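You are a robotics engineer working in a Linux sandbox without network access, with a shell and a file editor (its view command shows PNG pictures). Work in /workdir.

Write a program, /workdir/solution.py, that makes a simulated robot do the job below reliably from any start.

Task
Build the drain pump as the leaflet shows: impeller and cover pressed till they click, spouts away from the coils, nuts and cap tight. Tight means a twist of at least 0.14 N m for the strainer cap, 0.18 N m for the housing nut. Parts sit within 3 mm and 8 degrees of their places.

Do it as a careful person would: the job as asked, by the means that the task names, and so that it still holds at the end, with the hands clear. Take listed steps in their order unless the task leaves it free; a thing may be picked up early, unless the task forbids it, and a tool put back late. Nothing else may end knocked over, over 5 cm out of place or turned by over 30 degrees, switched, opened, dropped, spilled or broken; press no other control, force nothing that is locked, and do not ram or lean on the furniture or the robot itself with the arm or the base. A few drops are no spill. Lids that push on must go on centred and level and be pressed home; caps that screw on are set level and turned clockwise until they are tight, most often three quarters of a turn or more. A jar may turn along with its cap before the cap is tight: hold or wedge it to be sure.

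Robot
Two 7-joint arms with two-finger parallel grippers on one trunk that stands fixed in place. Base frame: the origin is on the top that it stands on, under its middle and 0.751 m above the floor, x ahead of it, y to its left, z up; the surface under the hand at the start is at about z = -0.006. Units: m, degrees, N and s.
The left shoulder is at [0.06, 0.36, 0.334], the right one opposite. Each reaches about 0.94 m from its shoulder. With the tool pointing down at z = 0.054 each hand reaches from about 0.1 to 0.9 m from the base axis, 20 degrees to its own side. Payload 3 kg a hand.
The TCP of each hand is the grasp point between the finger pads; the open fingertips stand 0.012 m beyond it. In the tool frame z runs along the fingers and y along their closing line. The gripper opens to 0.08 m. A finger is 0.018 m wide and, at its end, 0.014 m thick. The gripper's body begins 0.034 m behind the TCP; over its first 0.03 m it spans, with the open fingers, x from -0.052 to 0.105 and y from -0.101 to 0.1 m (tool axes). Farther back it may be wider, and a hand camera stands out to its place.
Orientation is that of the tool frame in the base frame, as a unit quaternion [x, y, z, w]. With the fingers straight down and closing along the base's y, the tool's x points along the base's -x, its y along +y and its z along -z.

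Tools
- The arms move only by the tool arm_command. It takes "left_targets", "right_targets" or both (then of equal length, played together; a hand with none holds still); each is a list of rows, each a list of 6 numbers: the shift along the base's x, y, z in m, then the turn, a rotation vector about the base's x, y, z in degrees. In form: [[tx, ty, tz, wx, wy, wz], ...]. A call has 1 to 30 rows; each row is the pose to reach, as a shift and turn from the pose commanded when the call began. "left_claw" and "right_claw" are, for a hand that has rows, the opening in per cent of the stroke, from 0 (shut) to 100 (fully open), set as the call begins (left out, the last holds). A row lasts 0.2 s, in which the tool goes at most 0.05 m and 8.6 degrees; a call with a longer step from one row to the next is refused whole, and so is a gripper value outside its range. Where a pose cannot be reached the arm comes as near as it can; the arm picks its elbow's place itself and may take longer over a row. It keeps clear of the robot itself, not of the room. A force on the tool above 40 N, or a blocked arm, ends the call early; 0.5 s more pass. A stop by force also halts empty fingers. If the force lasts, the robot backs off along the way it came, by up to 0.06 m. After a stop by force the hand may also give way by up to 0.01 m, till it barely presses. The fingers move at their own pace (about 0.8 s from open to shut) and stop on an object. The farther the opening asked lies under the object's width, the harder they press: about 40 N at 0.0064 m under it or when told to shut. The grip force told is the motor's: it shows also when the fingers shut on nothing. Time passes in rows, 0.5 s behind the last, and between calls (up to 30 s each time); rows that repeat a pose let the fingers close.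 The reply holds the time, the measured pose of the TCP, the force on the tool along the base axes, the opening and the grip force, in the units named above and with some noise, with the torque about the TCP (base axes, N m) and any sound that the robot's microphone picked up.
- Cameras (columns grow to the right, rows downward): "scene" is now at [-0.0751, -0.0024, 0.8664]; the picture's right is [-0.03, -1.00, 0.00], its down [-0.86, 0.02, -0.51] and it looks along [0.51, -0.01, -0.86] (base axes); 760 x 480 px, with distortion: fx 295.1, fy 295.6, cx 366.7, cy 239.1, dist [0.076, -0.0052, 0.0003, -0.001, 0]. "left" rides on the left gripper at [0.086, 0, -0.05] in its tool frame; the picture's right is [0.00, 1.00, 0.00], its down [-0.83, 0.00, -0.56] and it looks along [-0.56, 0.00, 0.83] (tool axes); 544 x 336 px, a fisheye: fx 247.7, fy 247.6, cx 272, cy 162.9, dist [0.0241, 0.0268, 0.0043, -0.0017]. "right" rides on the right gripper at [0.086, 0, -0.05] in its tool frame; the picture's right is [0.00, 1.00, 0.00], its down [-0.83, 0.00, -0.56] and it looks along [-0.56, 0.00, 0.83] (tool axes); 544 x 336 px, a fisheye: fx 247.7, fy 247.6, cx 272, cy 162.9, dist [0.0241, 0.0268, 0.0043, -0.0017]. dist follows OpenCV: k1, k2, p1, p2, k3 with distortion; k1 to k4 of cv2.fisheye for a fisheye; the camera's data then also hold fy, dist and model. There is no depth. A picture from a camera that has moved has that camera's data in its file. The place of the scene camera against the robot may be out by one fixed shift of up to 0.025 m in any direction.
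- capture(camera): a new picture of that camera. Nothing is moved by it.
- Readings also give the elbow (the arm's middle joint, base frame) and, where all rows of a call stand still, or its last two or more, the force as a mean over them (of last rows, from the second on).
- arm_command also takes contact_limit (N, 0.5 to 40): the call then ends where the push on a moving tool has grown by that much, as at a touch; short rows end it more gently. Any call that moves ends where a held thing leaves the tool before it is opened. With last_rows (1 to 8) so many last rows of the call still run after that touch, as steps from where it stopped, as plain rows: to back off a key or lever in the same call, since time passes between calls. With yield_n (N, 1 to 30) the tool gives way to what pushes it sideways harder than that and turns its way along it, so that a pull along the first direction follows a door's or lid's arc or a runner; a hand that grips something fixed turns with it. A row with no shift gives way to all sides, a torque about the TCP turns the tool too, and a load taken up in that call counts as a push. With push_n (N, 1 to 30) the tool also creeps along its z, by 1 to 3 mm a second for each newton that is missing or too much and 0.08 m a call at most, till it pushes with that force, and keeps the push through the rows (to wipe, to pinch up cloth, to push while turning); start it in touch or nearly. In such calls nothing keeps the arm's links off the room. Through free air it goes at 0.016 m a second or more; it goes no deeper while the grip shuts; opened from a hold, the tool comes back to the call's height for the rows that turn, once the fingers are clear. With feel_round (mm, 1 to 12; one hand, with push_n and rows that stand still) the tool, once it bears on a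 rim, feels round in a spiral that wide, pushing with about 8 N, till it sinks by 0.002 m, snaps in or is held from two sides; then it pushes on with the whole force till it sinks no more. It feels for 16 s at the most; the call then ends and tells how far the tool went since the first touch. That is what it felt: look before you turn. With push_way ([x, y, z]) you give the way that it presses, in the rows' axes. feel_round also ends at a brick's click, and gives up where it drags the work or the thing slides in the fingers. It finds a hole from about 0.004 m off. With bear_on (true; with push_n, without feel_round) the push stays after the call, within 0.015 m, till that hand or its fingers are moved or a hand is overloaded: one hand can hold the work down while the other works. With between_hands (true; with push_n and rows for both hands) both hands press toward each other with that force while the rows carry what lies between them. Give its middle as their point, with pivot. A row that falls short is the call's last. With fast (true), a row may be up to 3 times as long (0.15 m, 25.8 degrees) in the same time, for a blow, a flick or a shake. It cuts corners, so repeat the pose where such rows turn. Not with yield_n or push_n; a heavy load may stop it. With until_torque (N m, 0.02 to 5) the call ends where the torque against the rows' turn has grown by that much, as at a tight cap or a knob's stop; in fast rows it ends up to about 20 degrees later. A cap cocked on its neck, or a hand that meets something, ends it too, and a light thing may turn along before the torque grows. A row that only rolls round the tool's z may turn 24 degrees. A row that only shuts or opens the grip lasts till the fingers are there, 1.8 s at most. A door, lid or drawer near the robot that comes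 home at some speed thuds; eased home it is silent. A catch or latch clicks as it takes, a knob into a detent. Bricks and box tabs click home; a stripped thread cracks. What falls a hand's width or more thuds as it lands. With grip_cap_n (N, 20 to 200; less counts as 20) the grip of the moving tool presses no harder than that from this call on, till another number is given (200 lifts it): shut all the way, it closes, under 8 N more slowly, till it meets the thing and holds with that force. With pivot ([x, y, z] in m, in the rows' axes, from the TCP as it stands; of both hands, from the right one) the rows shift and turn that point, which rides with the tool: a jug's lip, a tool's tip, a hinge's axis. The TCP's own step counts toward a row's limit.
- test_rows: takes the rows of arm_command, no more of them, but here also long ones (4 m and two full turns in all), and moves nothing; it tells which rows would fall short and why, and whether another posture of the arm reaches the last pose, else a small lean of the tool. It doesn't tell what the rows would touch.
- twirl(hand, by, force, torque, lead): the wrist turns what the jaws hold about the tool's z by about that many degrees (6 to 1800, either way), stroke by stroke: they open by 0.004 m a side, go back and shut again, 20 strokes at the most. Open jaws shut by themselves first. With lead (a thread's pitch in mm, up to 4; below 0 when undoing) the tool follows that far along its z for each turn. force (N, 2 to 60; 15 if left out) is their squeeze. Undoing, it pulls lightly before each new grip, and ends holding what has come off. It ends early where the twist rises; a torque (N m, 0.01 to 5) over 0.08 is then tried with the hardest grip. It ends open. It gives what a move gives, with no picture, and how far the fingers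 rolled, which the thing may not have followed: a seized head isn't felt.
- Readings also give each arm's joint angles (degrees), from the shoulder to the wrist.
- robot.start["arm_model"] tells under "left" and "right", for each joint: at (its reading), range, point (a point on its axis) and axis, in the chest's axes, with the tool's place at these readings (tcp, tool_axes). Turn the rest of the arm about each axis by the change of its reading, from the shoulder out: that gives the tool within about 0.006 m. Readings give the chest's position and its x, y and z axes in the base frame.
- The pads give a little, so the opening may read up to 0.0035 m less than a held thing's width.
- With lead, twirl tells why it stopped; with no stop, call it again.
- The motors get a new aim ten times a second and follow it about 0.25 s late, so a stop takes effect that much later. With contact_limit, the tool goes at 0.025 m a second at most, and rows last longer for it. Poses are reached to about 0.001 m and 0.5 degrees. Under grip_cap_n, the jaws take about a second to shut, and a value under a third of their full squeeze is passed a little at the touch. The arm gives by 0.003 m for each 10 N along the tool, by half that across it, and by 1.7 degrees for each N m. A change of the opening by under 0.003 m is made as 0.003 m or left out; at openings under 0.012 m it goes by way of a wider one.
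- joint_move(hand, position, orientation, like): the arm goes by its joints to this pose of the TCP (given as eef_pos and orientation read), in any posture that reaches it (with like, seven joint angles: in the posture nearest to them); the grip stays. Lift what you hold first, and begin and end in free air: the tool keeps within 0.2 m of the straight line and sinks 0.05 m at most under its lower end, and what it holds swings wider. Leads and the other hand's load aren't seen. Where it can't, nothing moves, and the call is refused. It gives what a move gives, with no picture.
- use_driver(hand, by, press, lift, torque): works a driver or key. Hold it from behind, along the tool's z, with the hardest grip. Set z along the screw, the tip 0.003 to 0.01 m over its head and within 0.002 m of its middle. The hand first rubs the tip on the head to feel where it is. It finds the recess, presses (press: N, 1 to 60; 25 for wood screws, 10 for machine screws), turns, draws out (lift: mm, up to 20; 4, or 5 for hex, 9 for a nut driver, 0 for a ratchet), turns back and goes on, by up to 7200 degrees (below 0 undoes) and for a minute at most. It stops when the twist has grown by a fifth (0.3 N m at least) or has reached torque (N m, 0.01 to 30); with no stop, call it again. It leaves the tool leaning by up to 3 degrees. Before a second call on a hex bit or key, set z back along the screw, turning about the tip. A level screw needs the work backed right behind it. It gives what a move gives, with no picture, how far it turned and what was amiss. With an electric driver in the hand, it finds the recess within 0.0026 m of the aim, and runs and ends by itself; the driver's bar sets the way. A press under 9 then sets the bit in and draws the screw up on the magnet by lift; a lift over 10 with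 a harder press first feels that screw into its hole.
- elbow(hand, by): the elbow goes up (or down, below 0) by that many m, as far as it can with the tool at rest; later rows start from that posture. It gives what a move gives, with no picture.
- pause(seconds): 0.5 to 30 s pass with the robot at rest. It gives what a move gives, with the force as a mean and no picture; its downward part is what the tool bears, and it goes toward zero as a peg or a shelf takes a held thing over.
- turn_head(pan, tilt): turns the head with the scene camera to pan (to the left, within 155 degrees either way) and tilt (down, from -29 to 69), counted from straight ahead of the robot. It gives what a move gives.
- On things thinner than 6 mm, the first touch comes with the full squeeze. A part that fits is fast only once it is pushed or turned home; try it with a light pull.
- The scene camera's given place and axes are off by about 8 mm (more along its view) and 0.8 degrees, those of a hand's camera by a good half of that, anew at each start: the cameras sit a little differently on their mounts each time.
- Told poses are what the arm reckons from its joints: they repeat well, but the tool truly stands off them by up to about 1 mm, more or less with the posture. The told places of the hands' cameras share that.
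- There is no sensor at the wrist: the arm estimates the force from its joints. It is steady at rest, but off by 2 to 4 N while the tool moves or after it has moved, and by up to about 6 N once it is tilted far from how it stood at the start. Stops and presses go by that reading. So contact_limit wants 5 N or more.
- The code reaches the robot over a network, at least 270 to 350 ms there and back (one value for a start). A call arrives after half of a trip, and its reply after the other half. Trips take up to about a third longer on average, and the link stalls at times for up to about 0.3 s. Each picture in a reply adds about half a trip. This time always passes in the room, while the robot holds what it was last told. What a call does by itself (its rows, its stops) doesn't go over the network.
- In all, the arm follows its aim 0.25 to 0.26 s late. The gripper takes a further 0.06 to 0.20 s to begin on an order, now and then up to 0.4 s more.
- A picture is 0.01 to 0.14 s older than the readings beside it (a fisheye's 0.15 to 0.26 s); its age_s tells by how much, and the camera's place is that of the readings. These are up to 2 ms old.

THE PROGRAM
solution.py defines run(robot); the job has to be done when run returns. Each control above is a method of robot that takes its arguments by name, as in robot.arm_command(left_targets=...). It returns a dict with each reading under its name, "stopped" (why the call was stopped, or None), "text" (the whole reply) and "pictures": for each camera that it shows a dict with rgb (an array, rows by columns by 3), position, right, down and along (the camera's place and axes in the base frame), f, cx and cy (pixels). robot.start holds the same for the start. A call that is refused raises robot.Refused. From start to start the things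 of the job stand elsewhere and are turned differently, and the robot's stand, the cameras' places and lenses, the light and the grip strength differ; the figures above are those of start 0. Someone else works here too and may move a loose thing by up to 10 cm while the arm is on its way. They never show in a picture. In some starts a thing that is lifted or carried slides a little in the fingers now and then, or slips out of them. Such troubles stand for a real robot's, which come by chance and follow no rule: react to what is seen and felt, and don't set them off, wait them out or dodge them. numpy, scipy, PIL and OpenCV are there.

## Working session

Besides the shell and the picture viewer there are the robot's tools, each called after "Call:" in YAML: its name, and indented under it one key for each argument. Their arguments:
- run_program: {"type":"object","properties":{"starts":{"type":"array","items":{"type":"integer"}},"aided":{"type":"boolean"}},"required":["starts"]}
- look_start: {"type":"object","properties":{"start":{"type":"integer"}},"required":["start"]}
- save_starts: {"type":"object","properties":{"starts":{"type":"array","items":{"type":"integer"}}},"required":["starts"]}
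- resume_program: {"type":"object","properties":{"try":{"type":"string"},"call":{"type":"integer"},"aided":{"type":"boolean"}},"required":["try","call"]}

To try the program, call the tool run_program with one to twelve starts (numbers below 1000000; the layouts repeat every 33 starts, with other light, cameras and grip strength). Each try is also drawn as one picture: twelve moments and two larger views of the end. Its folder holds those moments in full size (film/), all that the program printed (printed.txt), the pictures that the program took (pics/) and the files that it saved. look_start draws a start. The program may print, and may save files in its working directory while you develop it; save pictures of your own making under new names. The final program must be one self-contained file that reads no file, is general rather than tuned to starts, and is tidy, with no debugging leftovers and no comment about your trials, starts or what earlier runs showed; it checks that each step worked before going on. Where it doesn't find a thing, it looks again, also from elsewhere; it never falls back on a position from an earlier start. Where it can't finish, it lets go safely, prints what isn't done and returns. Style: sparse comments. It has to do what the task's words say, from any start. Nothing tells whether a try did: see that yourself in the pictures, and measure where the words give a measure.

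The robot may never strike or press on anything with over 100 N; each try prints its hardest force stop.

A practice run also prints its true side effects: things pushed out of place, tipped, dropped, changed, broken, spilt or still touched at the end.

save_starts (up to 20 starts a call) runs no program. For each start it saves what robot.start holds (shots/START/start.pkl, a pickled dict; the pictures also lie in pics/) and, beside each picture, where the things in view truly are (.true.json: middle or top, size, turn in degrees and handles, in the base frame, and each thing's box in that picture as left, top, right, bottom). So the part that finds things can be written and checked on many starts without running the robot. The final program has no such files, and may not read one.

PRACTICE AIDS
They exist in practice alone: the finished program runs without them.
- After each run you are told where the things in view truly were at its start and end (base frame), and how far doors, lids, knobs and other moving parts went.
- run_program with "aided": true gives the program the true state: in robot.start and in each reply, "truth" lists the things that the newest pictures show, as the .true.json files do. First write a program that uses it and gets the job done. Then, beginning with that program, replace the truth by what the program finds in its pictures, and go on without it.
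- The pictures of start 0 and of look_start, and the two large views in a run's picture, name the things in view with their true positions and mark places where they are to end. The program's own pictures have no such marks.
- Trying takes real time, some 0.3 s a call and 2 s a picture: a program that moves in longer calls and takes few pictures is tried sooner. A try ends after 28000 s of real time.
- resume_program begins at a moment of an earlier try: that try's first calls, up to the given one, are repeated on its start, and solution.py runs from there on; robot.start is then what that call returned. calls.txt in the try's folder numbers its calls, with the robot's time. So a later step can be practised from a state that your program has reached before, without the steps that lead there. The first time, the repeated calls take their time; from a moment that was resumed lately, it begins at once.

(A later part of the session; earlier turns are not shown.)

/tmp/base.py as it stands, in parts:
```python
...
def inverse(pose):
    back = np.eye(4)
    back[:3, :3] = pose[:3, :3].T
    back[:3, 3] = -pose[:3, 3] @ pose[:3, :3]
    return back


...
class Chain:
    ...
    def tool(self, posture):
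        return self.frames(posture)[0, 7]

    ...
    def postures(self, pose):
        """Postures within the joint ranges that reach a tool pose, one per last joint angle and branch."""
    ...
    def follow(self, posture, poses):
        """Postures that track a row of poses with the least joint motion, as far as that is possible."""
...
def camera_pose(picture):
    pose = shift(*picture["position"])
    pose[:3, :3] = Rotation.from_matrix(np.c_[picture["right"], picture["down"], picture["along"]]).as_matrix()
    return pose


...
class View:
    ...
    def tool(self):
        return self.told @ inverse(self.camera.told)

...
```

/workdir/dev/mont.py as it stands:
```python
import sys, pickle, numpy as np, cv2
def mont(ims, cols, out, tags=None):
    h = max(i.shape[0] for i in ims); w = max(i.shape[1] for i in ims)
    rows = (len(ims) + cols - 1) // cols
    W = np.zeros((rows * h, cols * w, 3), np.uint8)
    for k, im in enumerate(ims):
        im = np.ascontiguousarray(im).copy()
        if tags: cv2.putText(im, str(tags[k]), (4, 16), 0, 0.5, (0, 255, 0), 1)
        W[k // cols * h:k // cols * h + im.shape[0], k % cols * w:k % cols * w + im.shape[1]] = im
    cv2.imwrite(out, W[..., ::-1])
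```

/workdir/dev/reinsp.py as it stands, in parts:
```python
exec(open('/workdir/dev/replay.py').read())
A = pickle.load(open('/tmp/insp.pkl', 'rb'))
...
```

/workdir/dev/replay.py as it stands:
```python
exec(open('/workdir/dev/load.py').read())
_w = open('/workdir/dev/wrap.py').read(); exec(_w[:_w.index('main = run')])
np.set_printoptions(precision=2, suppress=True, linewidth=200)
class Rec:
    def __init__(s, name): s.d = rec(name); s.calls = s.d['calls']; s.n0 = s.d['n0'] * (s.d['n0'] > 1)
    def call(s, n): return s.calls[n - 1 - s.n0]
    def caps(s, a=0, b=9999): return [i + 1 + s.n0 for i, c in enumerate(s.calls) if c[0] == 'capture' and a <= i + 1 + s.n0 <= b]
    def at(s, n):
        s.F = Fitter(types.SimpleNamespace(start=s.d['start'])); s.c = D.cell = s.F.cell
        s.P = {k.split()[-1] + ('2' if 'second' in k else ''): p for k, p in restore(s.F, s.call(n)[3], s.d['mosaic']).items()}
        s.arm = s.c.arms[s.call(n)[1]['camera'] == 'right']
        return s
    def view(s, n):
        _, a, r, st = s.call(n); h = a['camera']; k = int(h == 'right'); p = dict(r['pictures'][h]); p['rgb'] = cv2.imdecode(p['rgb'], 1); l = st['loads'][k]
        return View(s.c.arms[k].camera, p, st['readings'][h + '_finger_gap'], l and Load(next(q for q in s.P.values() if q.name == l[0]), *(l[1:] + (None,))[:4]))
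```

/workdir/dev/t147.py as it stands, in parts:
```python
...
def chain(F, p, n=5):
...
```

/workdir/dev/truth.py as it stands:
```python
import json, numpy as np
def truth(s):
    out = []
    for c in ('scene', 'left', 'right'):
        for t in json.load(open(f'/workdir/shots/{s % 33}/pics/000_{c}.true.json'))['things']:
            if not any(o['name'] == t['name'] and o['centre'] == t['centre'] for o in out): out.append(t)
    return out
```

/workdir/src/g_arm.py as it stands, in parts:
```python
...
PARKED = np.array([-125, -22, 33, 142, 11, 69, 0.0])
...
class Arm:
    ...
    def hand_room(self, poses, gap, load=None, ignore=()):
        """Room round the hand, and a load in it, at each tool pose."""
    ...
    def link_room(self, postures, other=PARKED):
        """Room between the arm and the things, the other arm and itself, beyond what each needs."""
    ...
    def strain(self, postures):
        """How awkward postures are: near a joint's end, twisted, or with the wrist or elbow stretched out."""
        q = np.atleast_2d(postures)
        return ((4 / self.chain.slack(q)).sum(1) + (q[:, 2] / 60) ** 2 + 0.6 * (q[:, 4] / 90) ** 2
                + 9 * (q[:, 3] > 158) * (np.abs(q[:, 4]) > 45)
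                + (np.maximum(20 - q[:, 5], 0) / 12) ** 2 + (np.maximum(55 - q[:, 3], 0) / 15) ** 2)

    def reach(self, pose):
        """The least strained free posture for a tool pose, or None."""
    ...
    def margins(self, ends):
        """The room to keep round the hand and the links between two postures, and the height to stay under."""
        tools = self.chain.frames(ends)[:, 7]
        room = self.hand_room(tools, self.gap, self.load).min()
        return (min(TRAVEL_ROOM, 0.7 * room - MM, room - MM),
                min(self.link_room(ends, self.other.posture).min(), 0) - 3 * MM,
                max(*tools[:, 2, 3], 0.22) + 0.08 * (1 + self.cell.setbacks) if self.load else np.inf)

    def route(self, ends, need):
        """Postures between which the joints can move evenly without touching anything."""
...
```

Call:
resume_program:
  try: "049_start213"
  call: 403
  aided: true

```text
start 213: the program ran to its end; ended at 834 s after 3 calls; force stops 0; side effects: none; picture: runs/056_start213/film.png
truly, at the start (base frame, m): pump motor middle [0.293, 0.063, 0.032], turned -78.0 degrees; magnet rotor middle [0.205, 0.228, 0.025], turned -119.0 degrees; brass bearing middle [0.472, 0.354, 0.006], turned 41.0 degrees; red pump seal middle [0.25, 0.436, 0.001], turned -84.0 degrees; pump housing middle [0.324, -0.312, 0.039], turned -126.0 degrees; blue strainer middle [0.319, 0.241, 0.025], turned -60.0 degrees; white impeller middle [0.437, 0.213, 0.009], turned 172.0 degrees; strainer cap middle [0.369, -0.174, 0.015], turned 28.0 degrees; housing nut middle [0.067, -0.163, 0.003], turned -46.0 degrees; housing nut middle [0.147, -0.195, 0.003], turned 148.0 degrees; yellow terminal cover middle [0.279, 0.315, 0.009],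 turned -145.0 degrees; pump leaflet middle [0.611, -0.042, 0.125], turned -96.0 degrees; rotor board middle [0.35, 0.308, 0.002], turned -95.0 degrees
truly, at the end (base frame, m): pump motor middle [0.298, 0.059, 0.032], turned -82.0 degrees; red pump seal middle [0.311, 0.061, 0.058], turned 164.0 degrees; pump housing middle [0.341, 0.059, 0.097], turned -87.0 degrees; blue strainer middle [0.392, 0.288, 0.025], turned -59.0 degrees; white impeller middle [0.31, 0.061, 0.075], turned -169.0 degrees; strainer cap middle [0.369, -0.174, 0.015], turned 28.0 degrees; housing nut middle [0.319, -0.001, 0.075], turned -83.0 degrees; housing nut middle [0.147, -0.195, 0.003], turned 148.0 degrees; yellow terminal cover middle [0.279, 0.315, 0.009], turned -145.0 degrees; housing board middle [0.303, -0.231, -0.004], turned -95.0 degrees; pump leaflet middle [0.611, -0.042, 0.125], turned -96.0 degrees; rotor board middle [0.349, 0.308, 0.002], turned -95.0 degrees
{'stopped': None, 'left_eef_pos': [0.3255, -0.0033, 0.1872], 'left_orientation': [0.961, 0.255, -0.102, 0.024], 'left_wrist_force': [3.1, 0.6, 0.7], 'left_mean force': [3.06, 0.56, 0.7], 'left_finger_gap': 0.0347, 'left_gripper_force': 0.0, 'left_joint angles': [35.5, -1.7, 15.6, 144.2, 18.8, 41.3, -113.7], 'right_eef_pos': [0.0562, -0.7472, 0.2942], 'right_orientation': [0.763, 0.638, 0.063, -0.081], 'right_wrist_force': [0.1, -0.7, -0.4], 'right_mean force': [0.04, -0.64, -0.33], 'right_finger_gap': 0.0341, 'right_gripper_force': 0.0, 'right_joint angles': [-125.5, -22.2, 33.4, 142.0, 11.3, 69.0, -0.3]}
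[('pump motor', [0.298, 0.059, 0.032], -82.0, 0), ('pump housing', [0.341, 0.059, 0.097], -87.0, 14), ('housing nut', [0.319, -0.001, 0.075], -83.0, 0), ('housing nut', [0.147, -0.195, 0.003], 148.0, 0)]
{'stopped': None, 'left_eef_pos': [0.3253, -0.0031, 0.1652], 'left_orientation': [0.961, 0.255, -0.102, 0.024], 'left_wrist_force': [1.3, 0.4, 2.7], 'left_finger_gap': 0.0347, 'left_gripper_force': 0.0, 'left_joint angles': [35.6, 1.4, 15.8, 144.7, 18.9, 37.8, -114.3], 'right_eef_pos': [0.0562, -0.7472, 0.2942], 'right_orientation': [0.763, 0.638, 0.063, -0.081], 'right_wrist_force': [0.2, -0.6, -0.3], 'right_finger_gap': 0.0341, 'right_gripper_force': 0.0, 'right_joint angles': [-125.5, -22.2, 33.4, 142.0, 11.3, 69.0, -0.3]}
[('pump motor', [0.298, 0.059, 0.032], -82.0, 0), ('pump housing', [0.341, 0.059, 0.097], -87.0, 14), ('housing nut', [0.319, -0.001, 0.075], -83.0, 0), ('housing nut', [0.147, -0.195, 0.003], 148.0, 0)]
```

```bash
cd /workdir && cp dev/final_048.py solution.py; cat > dev/strip.py <<'E'
import sys, glob, cv2, numpy as np
run,a,b=sys.argv[1],int(sys.argv[2]),int(sys.argv[3]); step=int(sys.argv[4]) if len(sys.argv)>4 else 1
caps=[int(l.split()[0]) for l in open(f'runs/{run}/calls.txt') if l.split()[3]=='capture']
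fs=sorted((f for f in glob.glob(f'runs/{run}/pics/*.png') if '/000_' not in f),key=lambda f:int(f.split('/')[-1].split('_')[0]))
print(len(caps),len(fs))
ims=[]
for n,f in zip(caps,fs):
    if a<=n<=b:
        im=cv2.resize(cv2.imread(f)[:300,72:472],(280,210),interpolation=cv2.INTER_AREA); cv2.putText(im,f'{n} {f.split("/")[-1][:-4]}',(2,12),0,.45,(0,255,255),1); ims.append(im)
ims=ims[::step]; ims+=[ims[0]*0]*(-len(ims)%5)
cv2.imwrite('v/strip.png',np.vstack([np.hstack(ims[i:i+5]) for i in range(0,len(ims),5)]))
E
python3 dev/strip.py 049_start213 366 452
```

```text
190 190
```

View /workdir/v/strip.png

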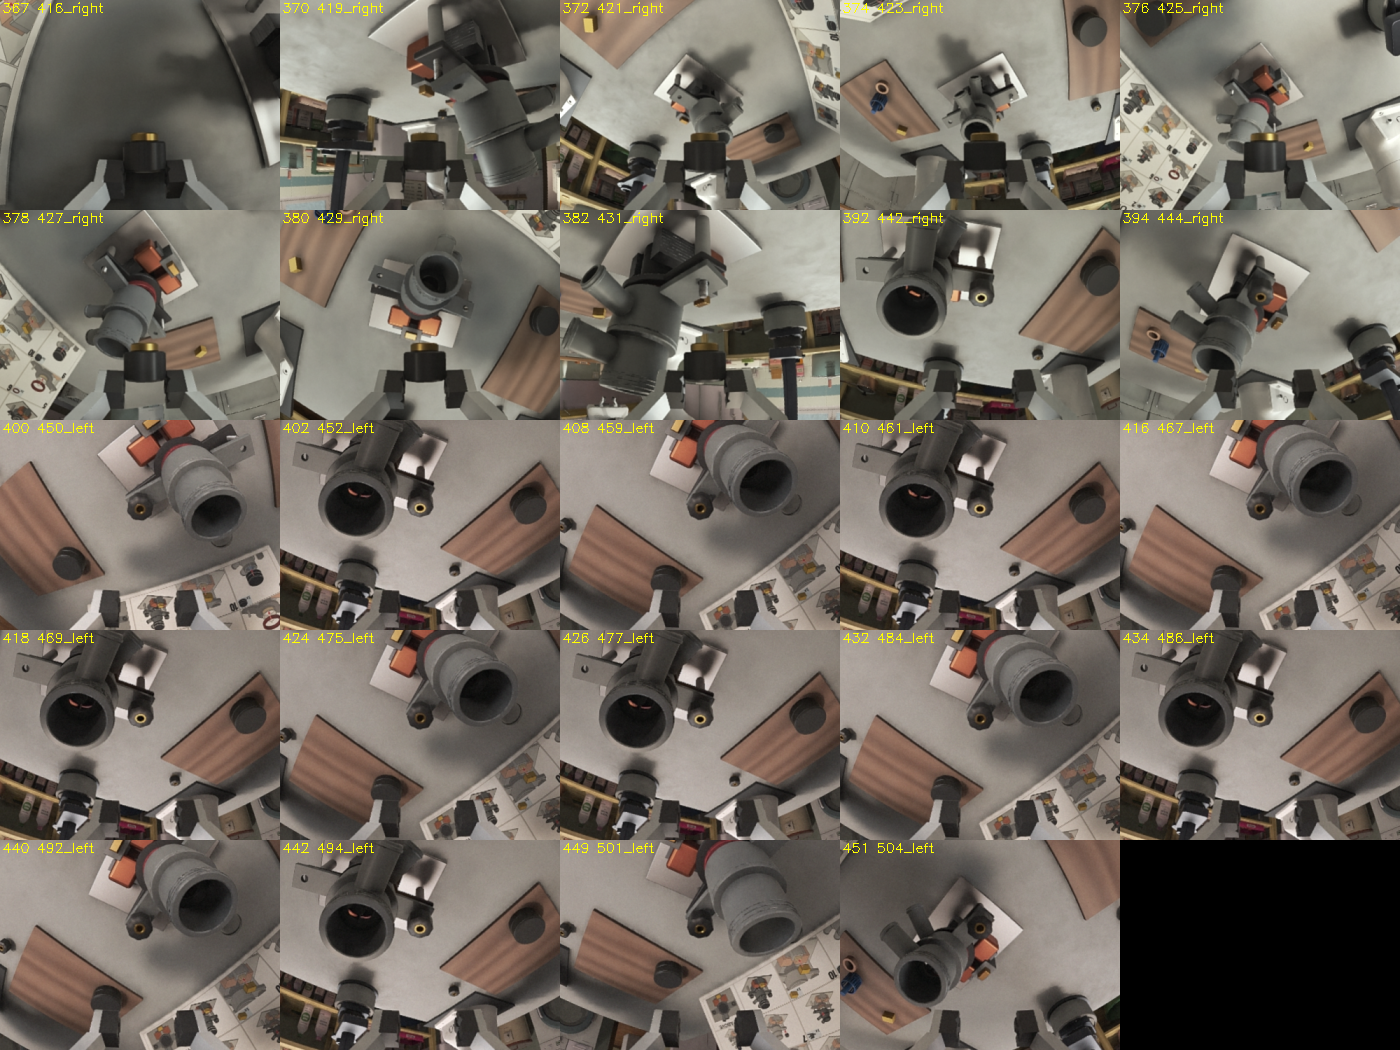

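```bash
cd /workdir; grep -n "short legs" -B2 -A3 src/g_arm.py; python3 - <<'E'
import glob, json, numpy as np
from scipy.spatial.transform import Rotation
run='049_start213'
L=[l.split() for l in open(f'runs/{run}/calls.txt')]
caps=[int(l[0]) for l in L if l[3]=='capture']
fs=sorted((f for f in glob.glob(f'runs/{run}/pics/*.json') if '/000_' not in f),key=lambda f:int(f.split('/')[-1].split('_')[0]))
F=dict(zip(caps,fs)); last=None
for l,p in zip(L[335:372],L[334:]):
    n=int(l[0]); s=''
    if n in F:
        j=json.load(open(F[n])); R=np.array([j['right'],j['down'],j['along']]).T
        s=f"{F[n].split('_')[-1]} {j['position']} turn {np.degrees(Rotation.from_matrix(R@last.T).magnitude()) if last is not None else 0:.0f}"; last=R
    print(n,l[3],round(float(l[1])-float(p[1]),1),s)
E
python3 dev/strip.py 049_start213 340 370
```

```text
247-        """Follows a path; gives up where the elbow has gone its own way and the next leg is no longer free."""
248-        for a, b in zip(path, path[1:]):
249:            turns = np.abs(b - a)  # short legs keep the arm on the path that was checked
250-            legs = np.linspace(a, b, int(max(turns[:4].max() / 75, turns.sum() / 150)) + 2)
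251-            for start, end in zip(legs, legs[1:]):
252-                if np.abs(self.posture - start).max() > 1.5 and self.advance(self.posture, end, need) < 1:
336 arm_command 1.2 
337 capture 0.3 left.json [0.1997, -0.1285, 0.0771] turn 0
338 arm_command 2.1 
339 test_rows 0.8 
340 arm_command 4.9 
341 test_rows 0.3 
342 arm_command 3.4 
343 joint_move 3.2 
344 capture 0.3 left.json [0.4348, 0.0752, 0.121] turn 67
345 arm_command 3.0 
346 arm_command 1.8 
347 arm_command 1.2 
348 arm_command 1.9 
349 joint_move 1.7 
350 capture 0.3 left.json [0.4303, 0.1375, 0.1641] turn 13
351 joint_move 4.2 
352 capture 0.4 left.json [0.4209, 0.2304, 0.1329] turn 169
353 joint_move 2.5 
354 capture 0.3 left.json [0.5202, 0.1785, 0.1321] turn 72
355 arm_command 6.2 
356 joint_move 2.5 
357 joint_move 2.7 
358 joint_move 2.6 
359 joint_move 2.7 
360 joint_move 2.5 
361 joint_move 2.6 
362 joint_move 2.2 
363 joint_move 2.2 
364 capture 0.4 right.json [0.4286, 0.1295, 0.1544] turn 129
365 arm_command 3.1 
366 arm_command 1.5 
367 capture 0.3 right.json [0.4282, 0.13, 0.1094] turn 0
368 arm_command 2.0 
369 joint_move 6.2 
370 capture 0.3 right.json [0.3516, 0.2138, 0.1136] turn 157
371 joint_move 2.3 
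372 capture 0.4 right.json [0.4659, 0.2352, 0.2868] turn 31
190 190
```

View /workdir/v/strip.png

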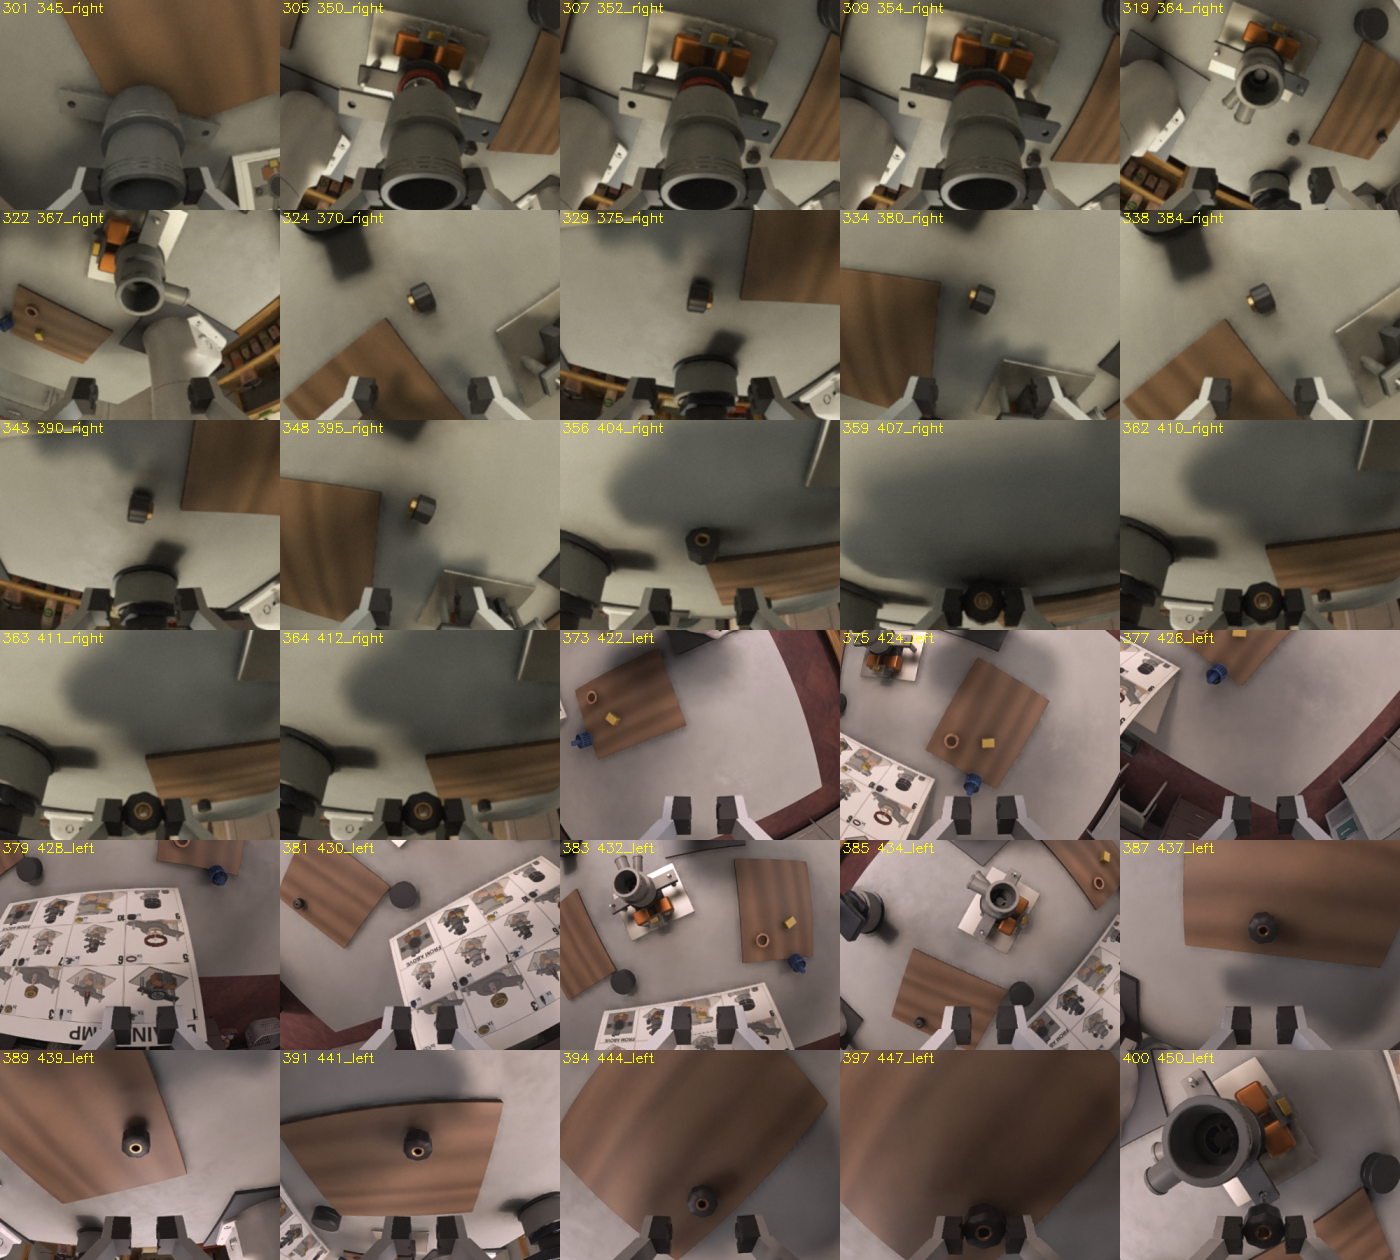

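```bash
cd /workdir; python3 - <<'E'
L=[l.split() for l in open('runs/049_start207/calls.txt')]
code=''.join({'arm_command':'a','joint_move':'j','capture':'C','test_rows':'t'}[l[3]] for l in L)
for i in range(200,900,70): print(i+1,L[i][1],code[i:i+70])
print([(l[0],round(float(l[1])-float(p[1]))) for l,p in zip(L[1:],L) if float(l[1])-float(p[1])>10])
E
python3 dev/strip.py 049_start207 300 400
```

```text
201 433.3 jaaaaaaaataCtataCjjjjCjCjCajCaaCajjjCaaaajCjCjCajjjjjjjjCaaCajtaCaaaaa
271 578.3 ataCjCajaaaaataCtaCjCjCjCajCaaCajjCaCaCaaaaaaataCtaCjCtataCtataCataCta
341 734.7 taCtataCatatataCaaCaaCCCtatajjjjCjCjCjCjCjCjCjCjCjCajCaaCajCaaaaaaajCj
411 930.8 Cajaaaaaaaaaaaaaaaaaaaaaaaaaaaaaaaaaaaaaaaaaaaaaaaaaaaaaaaaaaaaaaaaaaa
481 1173.5 aaaaaaaaaajCjCjCjCjCjCjCtaCtataCtaCtaCtaCtaCtaCtataCtaCjCtatatajjCjCjC
551 1306.5 jCjCjCjCjCjjjjCjCjCjCjCjCjCjCjjCjCtaCtaCjCjCjjjCjCjCjjCjCjCjjjCjCjCjCj
621 1433.2 CjCjCtaCtajjjCjCjCjCjCjCjtaCtajCjCjCjCjCjCjCjCjCjtaCtaCjCjCajjjCjCjCjC
691 1610.2 jCjCjCjCjjjjCjCjCjCjCjCjCjCjjjjCjCjCjCtaCtaCjCjCjCjjjCjjjCjCajjCaaCajC
761 1762.8 aaaajCjCjCajCaaCajjtatataCaaaaaaataCtataCatataaaaaaaaaaaaaaaaaaaaaaaaa
831 1892.3 aaaaaaaaaaaaaaaaaaaaaaaaaaaaaaaaaaaaaaaaaaaaaaaaaaaaaaaaaaaaaaaaaaaaaa
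[('78', 32), ('227', 12), ('296', 16), ('365', 30), ('386', 21), ('508', 13), ('580', 20), ('649', 28), ('680', 32), ('718', 32)]
257 257
```

View /workdir/v/strip.png

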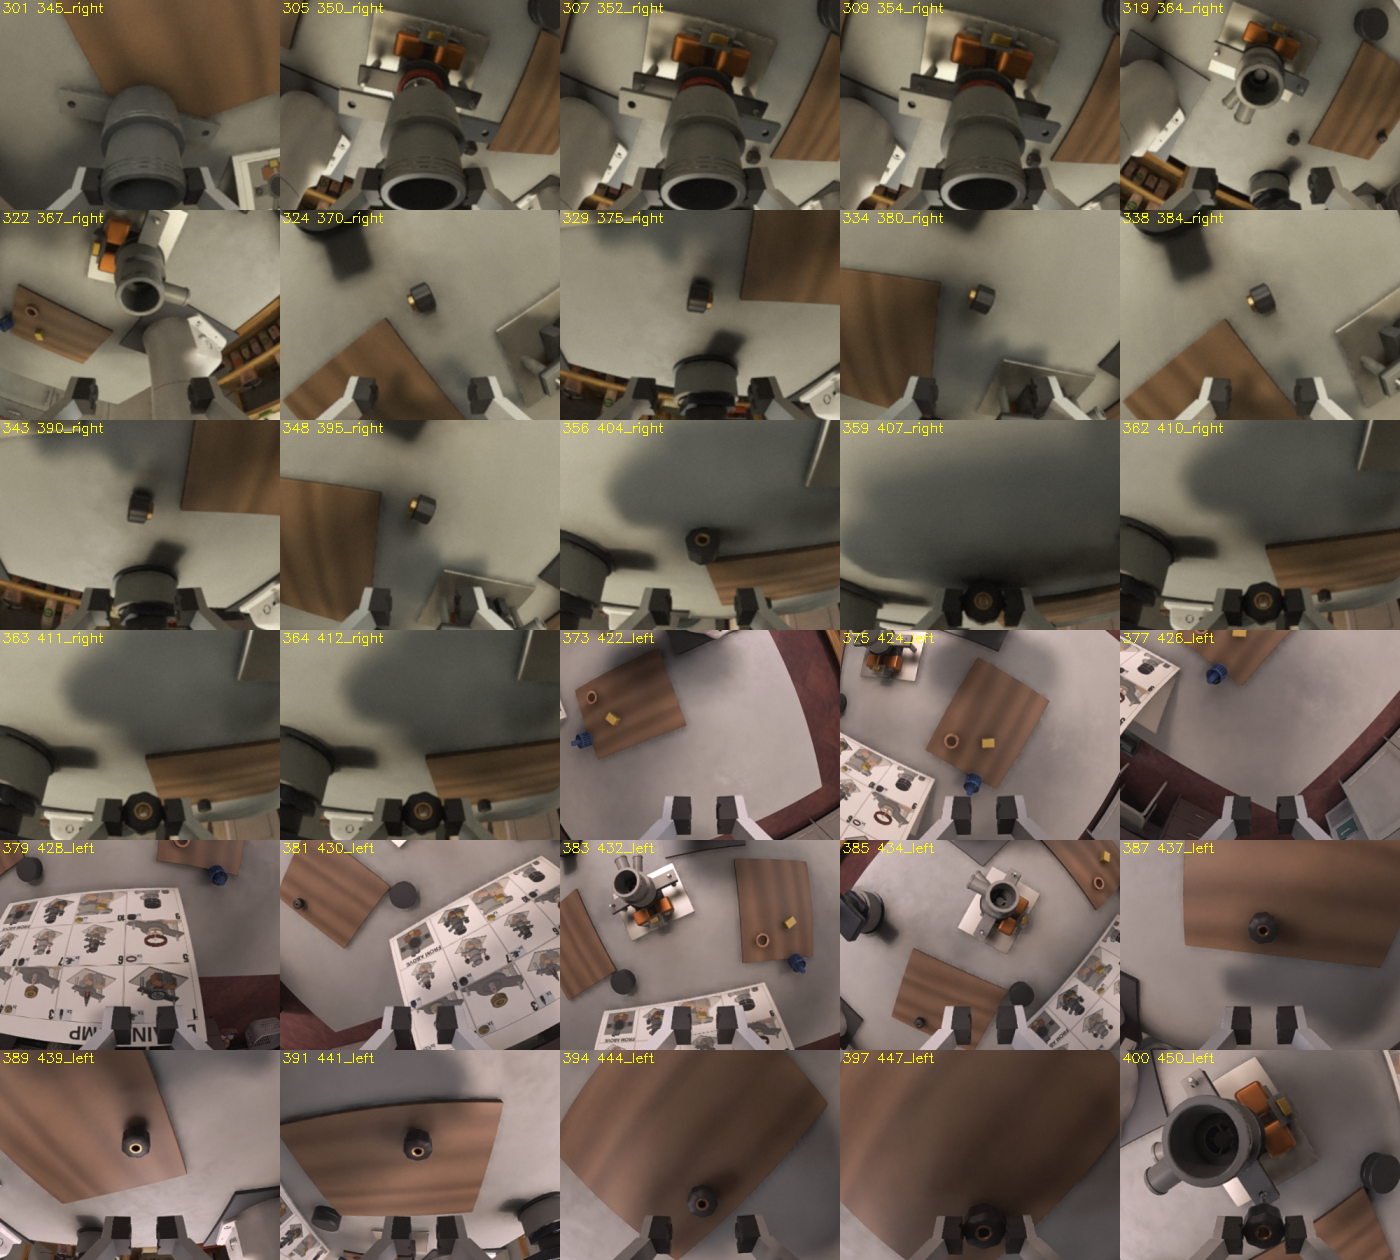

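```bash
cd /workdir && grep -n "=====\|next_move\|inspect ->\|TROUBLE\|REPLAN" runs/050_start207/log.txt | cut -c1-150; cat runs/049_start207/pics/410_right.json
```

```text
52:  76    138s  install ======== rotor
54:  82    178s    inspect -> True err [0.65 0.49 0.43] tilt 0.0/0 yaw 0.0/-19.0 [21]
55:  82    178s    next_move -> right cost 2.9 lean 12 direct [5]
67:  95    213s      hover TROUBLE the arm did not arrive: stopped (right hand): the held thing left the tool; the commanded pose is now the measured 
68:  95    213s    insert TROUBLE the arm did not arrive: stopped (right hand): the held thing left the tool; the commanded pose is now the measured o
76: 110    242s    inspect -> True err [ 0.27  0.24 -0.27] tilt 90.4/90 yaw 83.5/-6.0 [19]
77: 110    242s    next_move -> left cost 7.6 lean 48 STAGED [2]
103: 134    289s    inspect -> True err [0.38 0.3  0.52] tilt 0.0/0 yaw 0.0/-96.0 [9]
104: 134    289s    next_move -> right cost 2.6 lean 6 direct [5]
138: 161    344s  install ======== bearing
140: 171    367s    inspect -> True err [ 0.11  0.41 -0.39] tilt 0.0/0 yaw 0.0/-45.0 [16]
141: 171    367s    next_move -> right cost 3.3 lean 18 direct [5]
188: 212    452s  install ======== impeller
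190: 222    471s    inspect -> True err [-0.09  0.58 -0.23] tilt 0.0/0 yaw 30.1/30.0 [15]
191: 222    471s    next_move -> left cost 3.6 lean 36 direct [1]
239: 263    550s  install ======== seal
241: 272    567s    inspect -> True err [-0.09  1.39  1.26] tilt 0.0/0 yaw 0.0/68.0 [14]
242: 272    567s    next_move -> left cost 7.3 lean 18 direct [7]
287: 308    642s  install ======== housing
291: 314    655s    inspect -> True err [-0.07 -0.1   0.47] tilt 0.0/0 yaw -110.0/-110.0 [22]
292: 314    655s    next_move -> right cost 1.4 lean 0 direct [0]
346: 343    716s  install ======== first housing nut
355: 354    734s    inspect -> True err [ 0.97 -0.58  0.97] tilt 88.7/90 yaw 96.4/-173.0 [15]
356: 354    734s    next_move -> right cost 9.3 lean 66 direct [3]
515: 503   1046s  install ======== second housing nut
519: 510   1058s    inspect -> True err [0.23 0.16 0.2 ] tilt 0.0/0 yaw 0.0/124.0 [11]
520: 510   1058s    next_move -> right cost 1.8 lean 6 direct [1]
737: 720   1466s  install ======== strainer
741: 732   1494s    inspect -> True err [ 0.9   0.79 -0.27] tilt 22.4/24 yaw -5.6/-114.0 [19]
742: 732   1494s    next_move -> left cost 3.8 lean 30 direct [3]
777: 755   1543s  install ======== strainer cap
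779: 761   1554s    inspect -> True err [0.31 0.43 0.37] tilt 0.0/0 yaw 0.0/-113.0 [9]
780: 761   1554s    next_move -> right cost 1.3 lean 0 direct [0]
843: 819   1696s  install ======== terminal cover
849: 830   1720s      REPLAN right [ 79.1  52.2 -11.6  80.6  79.6  35.   78.3]
856: 843   1741s    inspect -> True err [ 0.01 -1.18  0.  ] tilt 0.0/0 yaw 110.1/110.0 [31]
857: 843   1741s    next_move -> left cost 3.0 lean 36 direct [1]
{"position": [0.1431, 0.1691, 0.0919], "right": [0.9952, 0.0974, -0.001], "down": [0.0577, -0.5811, 0.8118], "along": [0.0786, -0.808, -0.584], "f": 247.7, "cx": 272.0, "cy": 162.9, "fy": 247.6, "dist": [0.0241, 0.0268, 0.0043, -0.0017], "model": "fisheye", "age_s": 0.168}
```

```bash
cd /workdir && cat dev/load.py; sed -n 356,380p runs/050_start207/log.txt | cut -c1-170; cat > /tmp/t3.py <<'E'
exec(open('/workdir/dev/replay.py').read())
R=Rec('050_207'); caps=R.caps(354,385); print(caps)
n=[k for k in caps if R.call(k)[3]['loads'][1]][0]
R.at(n); c=R.c; arm=c.arms[1]; goal=arm.posture
k=caps[caps.index(n)-1]+1; start=np.array(R.call(k)[2]['right_joint angles']); print(start,goal,arm.chain.tool(start))
for name,g in (('seat',goal),('parked',PARKED)):
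  for sb in (0,1,2,3):
    c.setbacks=sb; ends=np.array([start,g]); need=arm.margins(ends); ok=[]; t=time.time()
    for _ in range(5):
        try: ok.append(len(arm.route(ends,need)))
        except Trouble: ok.append(0)
    print(name,sb,np.round(need,3),ok,round(time.time()-t),flush=True)
E
timeout 500 python3 /tmp/t3.py
```

```text
import os; os.environ["OMP_NUM_THREADS"] = os.environ["OPENBLAS_NUM_THREADS"] = "1"
import glob, pickle, sys, time
sys.path.insert(0, '/workdir/dev')
for _f in sorted(glob.glob('/workdir/src/*.py')): exec(compile(open(_f).read(), _f, 'exec'))
from mont import mont
from truth import truth
np.set_printoptions(precision=4, suppress=True, linewidth=170)
def quat_pose(st, h):
    T = np.eye(4); T[:3, :3] = Rotation.from_quat(st[h + '_orientation']).as_matrix(); T[:3, 3] = st[h + '_eef_pos']; return T
def cam_pose(p):
    T = np.eye(4); T[:3, :3] = Rotation.from_matrix(np.c_[p['right'], p['down'], p['along']]).as_matrix(); T[:3, 3] = p['position']; return T
def told_mount(h):
    return placed(turn([-26.84, -26.79, 87.0] if h == 'left' else [-26.78, -26.80, 87.02]), np.array([85.7, -0.4, -51.85] if h == 'left' else [85.65, 1.05, -51.8]) * MM)
def views31():
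    S = pickle.load(open('/workdir/runs/004_start31/shots.pkl', 'rb'))
    cams = {h: Camera(S[0], told_mount(h)) for h in ('left', 'right')}
    for h, x in (('left', [9.10,-1.71,-5.08,-0.305,-0.412,-0.186]), ('right', [-2.13,3.95,6.2,-0.105,-0.11,-0.347])):
        cams[h].mount = stepped(cams[h].told, np.array(x) * [MM, MM, MM, 1, 1, 1])
    return S, cams, [View(cams[s['cam']], s, s['state'][s['cam'] + '_finger_gap']) for s in S]
def ortho(v, pose, xr, yr, z, s=4, grid=10, gam=.6):
    gx, gy = np.meshgrid(np.arange(xr[0] * s, xr[1] * s) / s, np.arange(yr[1] * s, yr[0] * s, -1) / s)
    P = apply(pose, np.stack([gx, gy, 0 * gx + z], -1) * MM)
    im = (255 * (sample(v.image, v.pixels(P)) / 255) ** gam).astype(np.uint8)
    for x in range(-200, 200, grid):
        for y in range(-200, 200, grid):
            cv2.circle(im, (int((x - xr[0]) * s), int((yr[1] - y) * s)), 1 + (x % 50 == 0 and y % 50 == 0), (0, 255, 0) if x and y else (255, 0, 0), -1)
    return im
def overlay(v, items, size=400, pad=1.25, gam=.7, dots=True):
    sh, T = items[0]
    c = v.pixels(apply(T, sh.middle)); r = abs(v.pixels(apply(T, sh.points)) - c).max() * pad + 2; k = size / 2 / r
    M = np.array([[k, 0, size / 2 - k * c[0]], [0, k, size / 2 - k * c[1]]])
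    im = (255 * (np.clip(cv2.warpAffine(v.image, M, (size, size), flags=cv2.INTER_CUBIC), 0, 255) / 255) ** gam).astype(np.uint8)
    for sh, T in items if dots else []:
        rows, ol = sh.edges(apply(inverse(T), v.pose[:3, 3]), 2000); ol = ol > .4
        for p, o in zip((v.pixels(apply(T, rows[:, 0])) - c) * k + size / 2, ol):
            cv2.circle(im, tuple(np.round(p * 4).astype(int)), 4, (0, 255, 0) if o else (255, 0, 255), -1, cv2.LINE_AA, 2)
    return im[::-1, ::-1]
import types, os
SH = {'pump motor': MOTOR, 'magnet rotor': ROTOR, 'brass bearing': BEARING, 'red pump seal': SEAL, 'pump housing': HOUSING, 'blue strainer': STRAINER, 'white impeller': IMPELLER, 'strainer cap': CAP, 'housing nut': NUT, 'yellow terminal cover': COVER, 'pump leaflet': LEAFLET, 'rotor board': ROTOR_BOARD, 'housing board': HOUSING_BOARD}
def true_pose(t):
    n = t['name']; T = shift(*t['centre']) @ turn(Z, t['yaw'] + (90 if 'board' in n or 'leaf' in n else 0)) @ shift(z=-t['size'][2] / 2)
    return T @ shift(y={'pump motor': .0125, 'pump housing': -.017}.get(n, 0))
def survey_data(s):
    D = pickle.load(open(sorted(glob.glob(f'/workdir/runs/*_start{s}/survey.pkl'))[-1], 'rb')); st = D['start']
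    cams = {h: Camera(st['pictures'][h], inverse(quat_pose(st, h)) @ cam_pose(st['pictures'][h])) for h in ('left', 'right')}
    V = [View(cams[h], p, r[h + '_finger_gap']) for _, h, p, r in D['pics']]
    return types.SimpleNamespace(start=st, cams=cams, S=V[:D['n']], C=V[D['n']:], truth=D['truth'], T={t['name']: true_pose(t) for t in D['truth']})
def rec(name):
    return pickle.load(open(sorted(glob.glob(f'/workdir/runs/*{name.replace("_", "_start")}/rec.pkl'))[-1], 'rb'))
 354    734s    next_move -> right cost 9.3 lean 66 direct [3]
 354    734s    take 
 355    740s      . r 1 [0. 0. 0. 0. 0. 0.] {'right_claw': 48.8} at [212.6   6.1  60.4] F [1.0, -0.8, 1.5] Tz -0.2 gap 0.0389 0.0 
 357    746s      . r 20 [-79.95  19.47 -12.98  10.79 -12.74 106.63] {} at [132.2  25.9  47.1] F [1.6, -1.5, -1.5] Tz -0.12 gap 0.0389 0.1 
 359    748s      . r 6 [20.21 46.66 11.38  8.53 -8.5  30.29] {} at [151.9  72.4  59. ] F [0.8, -2.3, 0.1] Tz 0.03 gap 0.0389 0.1 
 360    748s      refine take 0.55
 361    752s      . r 10 [ -0.74   0.97 -45.    -0.    -0.     0.  ] {'contact_limit': 8} at [151.2  73.1  13.4] F [-1.8, -2.9, 0.0] Tz 0.13 gap 0.0389 0.0 
 362    753s      . r 1 [0. 0. 0. 0. 0. 0.] {'right_claw': 0.0} at [151.1  73.1  13.5] F [-1.7, -2.8, 0.4] Tz 0.13 gap 0.0241 33.3 
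 363    753s      see_load -> 0.50 err [-0.32  0.28  0.66] tilt 90.6/90 yaw -99.9/-172.0 [0]
 364    755s      . r 5 [ 0.74 -0.97 45.    0.    0.   -0.  ] {} at [152.2  72.3  58.7] F [-0.7, -2.0, -0.6] Tz -0.07 gap 0.0241 33.1 
 364    755s    take -> err [-0.12  0.56  0.07] tilt 88.9/90 yaw 105.3/-172.0 [16]
 364    755s    insert 
 364    755s      hover 
 366    760s        . r 14 [225.39 -53.94  91.7   17.6    9.3   69.31] {} at [378.1  18.1 150.3] F [1.2, -1.4, 0.6] Tz -0.04 gap 0.0241 32.6 
 368    763s          see_load -> 0.66 err [ 1.39 -1.6   0.6 ] tilt 0.9/1 yaw 147.3/162.0 [0]
 368    763s          see_load -> 0.57 err [ 2.75 -2.46 -0.03] tilt 0.9/1 yaw 147.3/162.0 [0]
 368    763s          see_load -> 0.66 err [ 1.42 -1.61  0.59] tilt 0.9/1 yaw 147.3/162.0 [0]
 368    763s          see_load -> 0.53 err [ 1.03 -1.33  1.61] tilt 6.4/1 yaw 147.4/162.0 [0]
 368    763s          see_load -> 0.51 err [ 1.06 -1.41  0.91] tilt 9.0/1 yaw 147.3/162.0 [0]
 368    763s        check_load -> err [ 0.46 -0.5   0.5 ] tilt 0.2/1 yaw 147.3/162.0 [1]
 368    763s          refine follow_pump 0.55
 368    763s        follow_pump -> 1 pump err [ 1.69 -0.49 -0.06 -1.68] [0]
 369    766s      . r 5 [  0.16  -0.86 -20.    -0.    -0.    -1.07] {'contact_limit': 8} at [-67.54  -5.66 117.84] F [4.0, 0.5, -0.5] Tz 0.33 gap 0.0241 33.1 
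 370    767s      . r 2 [ 0.  0. -8.  0.  0. -0.] {'contact_limit': 8} at [-67.48  -5.37 110.24] F [0.3, 0.5, -1.0] Tz 0.02 gap 0.0241 33.0 
 371    768s        . r 1 [ 0.   0.  -1.5  0.   0.  -0. ] {'contact_limit': 6} at [-67.58  -5.35 108.64] F [2.7, 1.2, -1.1] Tz 0.21 gap 0.0241 32.9 
[354, 360, 363, 368, 377, 379]
[ 71.2  23.    8.2 131.5 -12.9  48.6  -6.7] [  38.2   29.1   13.7  121.4   67.4   67.4 -146.4] [[ 0.11 -0.99  0.04  0.15]
 [-0.91 -0.11 -0.39  0.07]
 [ 0.39  0.   -0.92  0.06]
 [ 0.    0.    0.    1.  ]]
seat 0 [ 0.01 -0.02  0.3 ] [3, 3, 3, 3, 3] 1
seat 1 [ 0.01 -0.02  0.38] [3, 3, 3, 3, 3] 1
seat 2 [ 0.01 -0.02  0.46] [3, 3, 3, 3, 3] 1
seat 3 [ 0.01 -0.02  0.54] [3, 3, 3, 3, 3] 1
parked 0 [ 0.01 -0.02  0.37] [2, 2, 2, 2, 2] 0
parked 1 [ 0.01 -0.02  0.45] [2, 2, 2, 2, 2] 0
parked 2 [ 0.01 -0.02  0.53] [2, 2, 2, 2, 2] 0
parked 3 [ 0.01 -0.02  0.61] [2, 2, 2, 2, 2] 0
```

```bash
cd /workdir; cat > /tmp/t3.py <<'E'
exec(open('/workdir/dev/replay.py').read())
import json
R=Rec('050_207'); R.at(368); c=R.c; arm=c.arms[1]; goal=arm.posture
T=camera_pose(json.load(open('runs/049_start207/pics/410_right.json')))@inverse(arm.camera.told); print(T)
start=arm.chain.follow(np.array(R.call(364)[2]['right_joint angles']),[T])[-1]; print(start,arm.reach(T),arm.hand_room(T,arm.gap,arm.load),arm.link_room(start[None]))
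for q in (start,arm.reach(T)):
 if q is not None:
  for name,g in (('seat',goal),('parked',PARKED)):
   for sb in (1,2):
    c.setbacks=sb; ends=np.array([q,g]); need=arm.margins(ends); ok=[]; t=time.time()
    for _ in range(5):
        try: ok.append(len(arm.route(ends,need)))
        except Trouble: ok.append(0)
    print(name,sb,[round(x,4) for x in need],ok,round(time.time()-t),flush=True)
E
timeout 500 python3 /tmp/t3.py
```

```text
[[-0.09  1.    0.03  0.15]
 [ 0.93  0.1  -0.34  0.07]
 [-0.34 -0.   -0.94  0.07]
 [ 0.    0.    0.    1.  ]]Traceback (most recent call last):
  File "/tmp/t3.py", line 5, in <module>
    start=arm.chain.follow(np.array(R.call(364)[2]['right_joint angles']),[T])[-1]; print(start,arm.reach(T),arm.hand_room(T,arm.gap,arm.load),arm.link_room(start[None]))
          ~~~~~~~~~~~~~~~~~~~~~~~~~~~~~~~~~~~~~~~~~~~~~~~~~~~~~~~~~~~~~~~~~~~~^^^^
IndexError: index -1 is out of bounds for axis 0 with size 0
```

```bash
cd /workdir && python3 - <<'E'
s=open('/tmp/t3.py').read()
s=s.replace("start=arm.chain.follow(np.array(R.call(364)[2]['right_joint angles']),[T])[-1]","Q=arm.chain.postures(T); start=Q[arm.strain(Q).argmin()]")
open('/tmp/t3.py','w').write(s)
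E
timeout 500 python3 /tmp/t3.py
```

```text
[[-0.09  1.    0.03  0.15]
 [ 0.93  0.1  -0.34  0.07]
 [-0.34 -0.   -0.94  0.07]
 [ 0.    0.    0.    1.  ]]
[  76.47   19.49    2.87  134.32   -8.94   45.89 -189.  ] [   7.13   59.22   72.59  129.08  -63.39   76.04 -153.  ] [0.02] [-0.03]
seat 1 [np.float64(0.0111), np.float64(-0.0289), 0.38] [4, 3, 3, 3, 3] 3
seat 2 [np.float64(0.0111), np.float64(-0.0289), 0.46] [4, 3, 4, 3, 3] 4
parked 1 [np.float64(0.0122), np.float64(-0.0289), np.float64(0.454)] [4, 3, 4, 3, 4] 8
parked 2 [np.float64(0.0122), np.float64(-0.0289), np.float64(0.534)] [3, 4, 3, 3, 3] 5
seat 1 [np.float64(0.0111), -0.003, 0.38] [4, 4, 4, 4, 4] 1
seat 2 [np.float64(0.0111), -0.003, 0.46] [4, 4, 4, 4, 4] 1
parked 1 [np.float64(0.0122), -0.003, np.float64(0.454)] [3, 3, 3, 3, 3] 1
parked 2 [np.float64(0.0122), -0.003, np.float64(0.534)] [3, 3, 3, 3, 3] 1
```

```bash
cd /workdir && grep -l "above 40\|40 N\|too high\|overload" runs/04*/log.txt; for r in 043_start181 043_start191; do grep -n "press " -A8 runs/$r/log.txt | head -10 | cut -c1-330; done; for r in runs/043_start18[2-7] runs/050*; do grep "press " -A4 $r/log.txt | head -5 | grep "limit': 14" | cut -c1-200; done
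```

```text
runs/041_start181/log.txt
runs/043_start191/log.txt
128: 148    305s    press 
129- 149    307s      . l 1 [0. 0. 0. 0. 0. 0.] {'left_claw': 22.5} at [  0.46  -5.24 166.64] F [0.2, 2.5, 0.1] Tz -0.02 gap 0.0182 0.0 
130- 151    314s      . l 9 [  0.  -0. -43.   0.  -0.   0.] {'contact_limit': 8} at [-0.24  0.4  88.24] F [1.0, 3.3, -0.5] Tz -0.06 gap 0.0182 0.0 
131- 152    317s      . l 28 [  0.   0. -22.  -0.   0.  -0.] {'contact_limit': 14} at [ 0.16  0.39 83.94] F [0.2, 2.7, 1.7] Tz 0.13 gap 0.0182 0.1 stopped in row 13 (left hand): the force on the tool passed its limit at 40 N (the readings are from after the stop); the commanded pose is now the measured one
132- 153    318s      . l 1 [ 0.13 -0.11  2.2  -0.16 -0.02  0.08] {} at [ 0.25  0.18 85.94] F [0.4, 2.1, 0.8] Tz 0.17 gap 0.0182 0.1 
133- 154    320s      . l 5 [-0.  0. 45. -0.  0. -0.] {} at [  0.24  -0.12 130.84] F [1.0, 2.7, 0.6] Tz -0.01 gap 0.0182 0.1 
134- 158    325s        refine follow_pump 0.63
135- 158    325s      follow_pump -> 2 pump err [-0.5  -0.13 -0.04 -0.09] [0]
136- 158    325s      refine review 0.78
--
 153    341s      . l 28 [  0.   0. -22.   0.   0.  -0.] {'contact_limit': 14} at [ 0.24  0.54 84.74] F [-1.8, -1.5, 2.0] Tz -0.06 gap 0.0181 0.1 stopped in row 14 (left hand): the force on the tool c
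 167    355s      . r 28 [  0.   0. -22.  -0.   0.  -0.] {'contact_limit': 14} at [ 0.39 -0.27 83.53] F [3.0, -0.2, -0.9] Tz -0.08 gap 0.0176 0.1 stopped in row 16 (right hand): the force on the tool 
 141    285s      . l 28 [  0.   0. -22.   0.   0.  -0.] {'contact_limit': 14} at [-0.09 -0.38 84.33] F [0.3, -0.8, -0.5] Tz -0.15 gap 0.0181 0.1 stopped in row 12 (left hand): the force on the tool c
 192    405s      . l 28 [  0.   0. -22.   0.   0.   0.] {'contact_limit': 14} at [-3.4   4.05 86.4 ] F [-0.4, 0.1, 0.8] Tz 0.09 gap 0.0175 0.1 stopped in row 13 (left hand): the force on the tool cha
 167    354s      . l 28 [  0.   0. -22.  -0.   0.   0.] {'contact_limit': 14} at [-0.16  0.72 85.35] F [0.2, 0.7, 1.9] Tz 0.02 gap 0.0182 0.0 stopped in row 14 (left hand): the force on the tool chan
 206    443s      . r 28 [  0.   0. -22.   0.   0.   0.] {'contact_limit': 14} at [ 0.2  -0.47 84.26] F [0.3, -0.3, 1.1] Tz 0.02 gap 0.0181 0.0 stopped in row 16 (right hand): the force on the tool ch
 139    300s      . r 28 [  0.   0. -22.  -0.  -0.   0.] {'contact_limit': 14} at [-0.48  0.2  84.35] F [0.5, -0.8, 0.5] Tz 0.01 gap 0.0177 0.1 stopped in row 17 (right hand): the force on the tool ch
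 202    409s      . l 28 [  0.   0. -22.  -0.  -0.  -0.] {'contact_limit': 14} at [-5.38  1.62 85.87] F [-0.1, 0.5, 3.4] Tz 0.24 gap 0.0183 0.3 stopped in row 9 (left hand): the force on the tool chan
 173    364s      . l 28 [  0.   0. -22.   0.  -0.  -0.] {'contact_limit': 14} at [-5.6   0.81 86.07] F [-1.1, -0.5, 1.5] Tz 0.0 gap 0.0181 0.1 stopped in row 14 (left hand): the force on the tool chagrep: runs/043_start181/log.txt: No such file or directory
```

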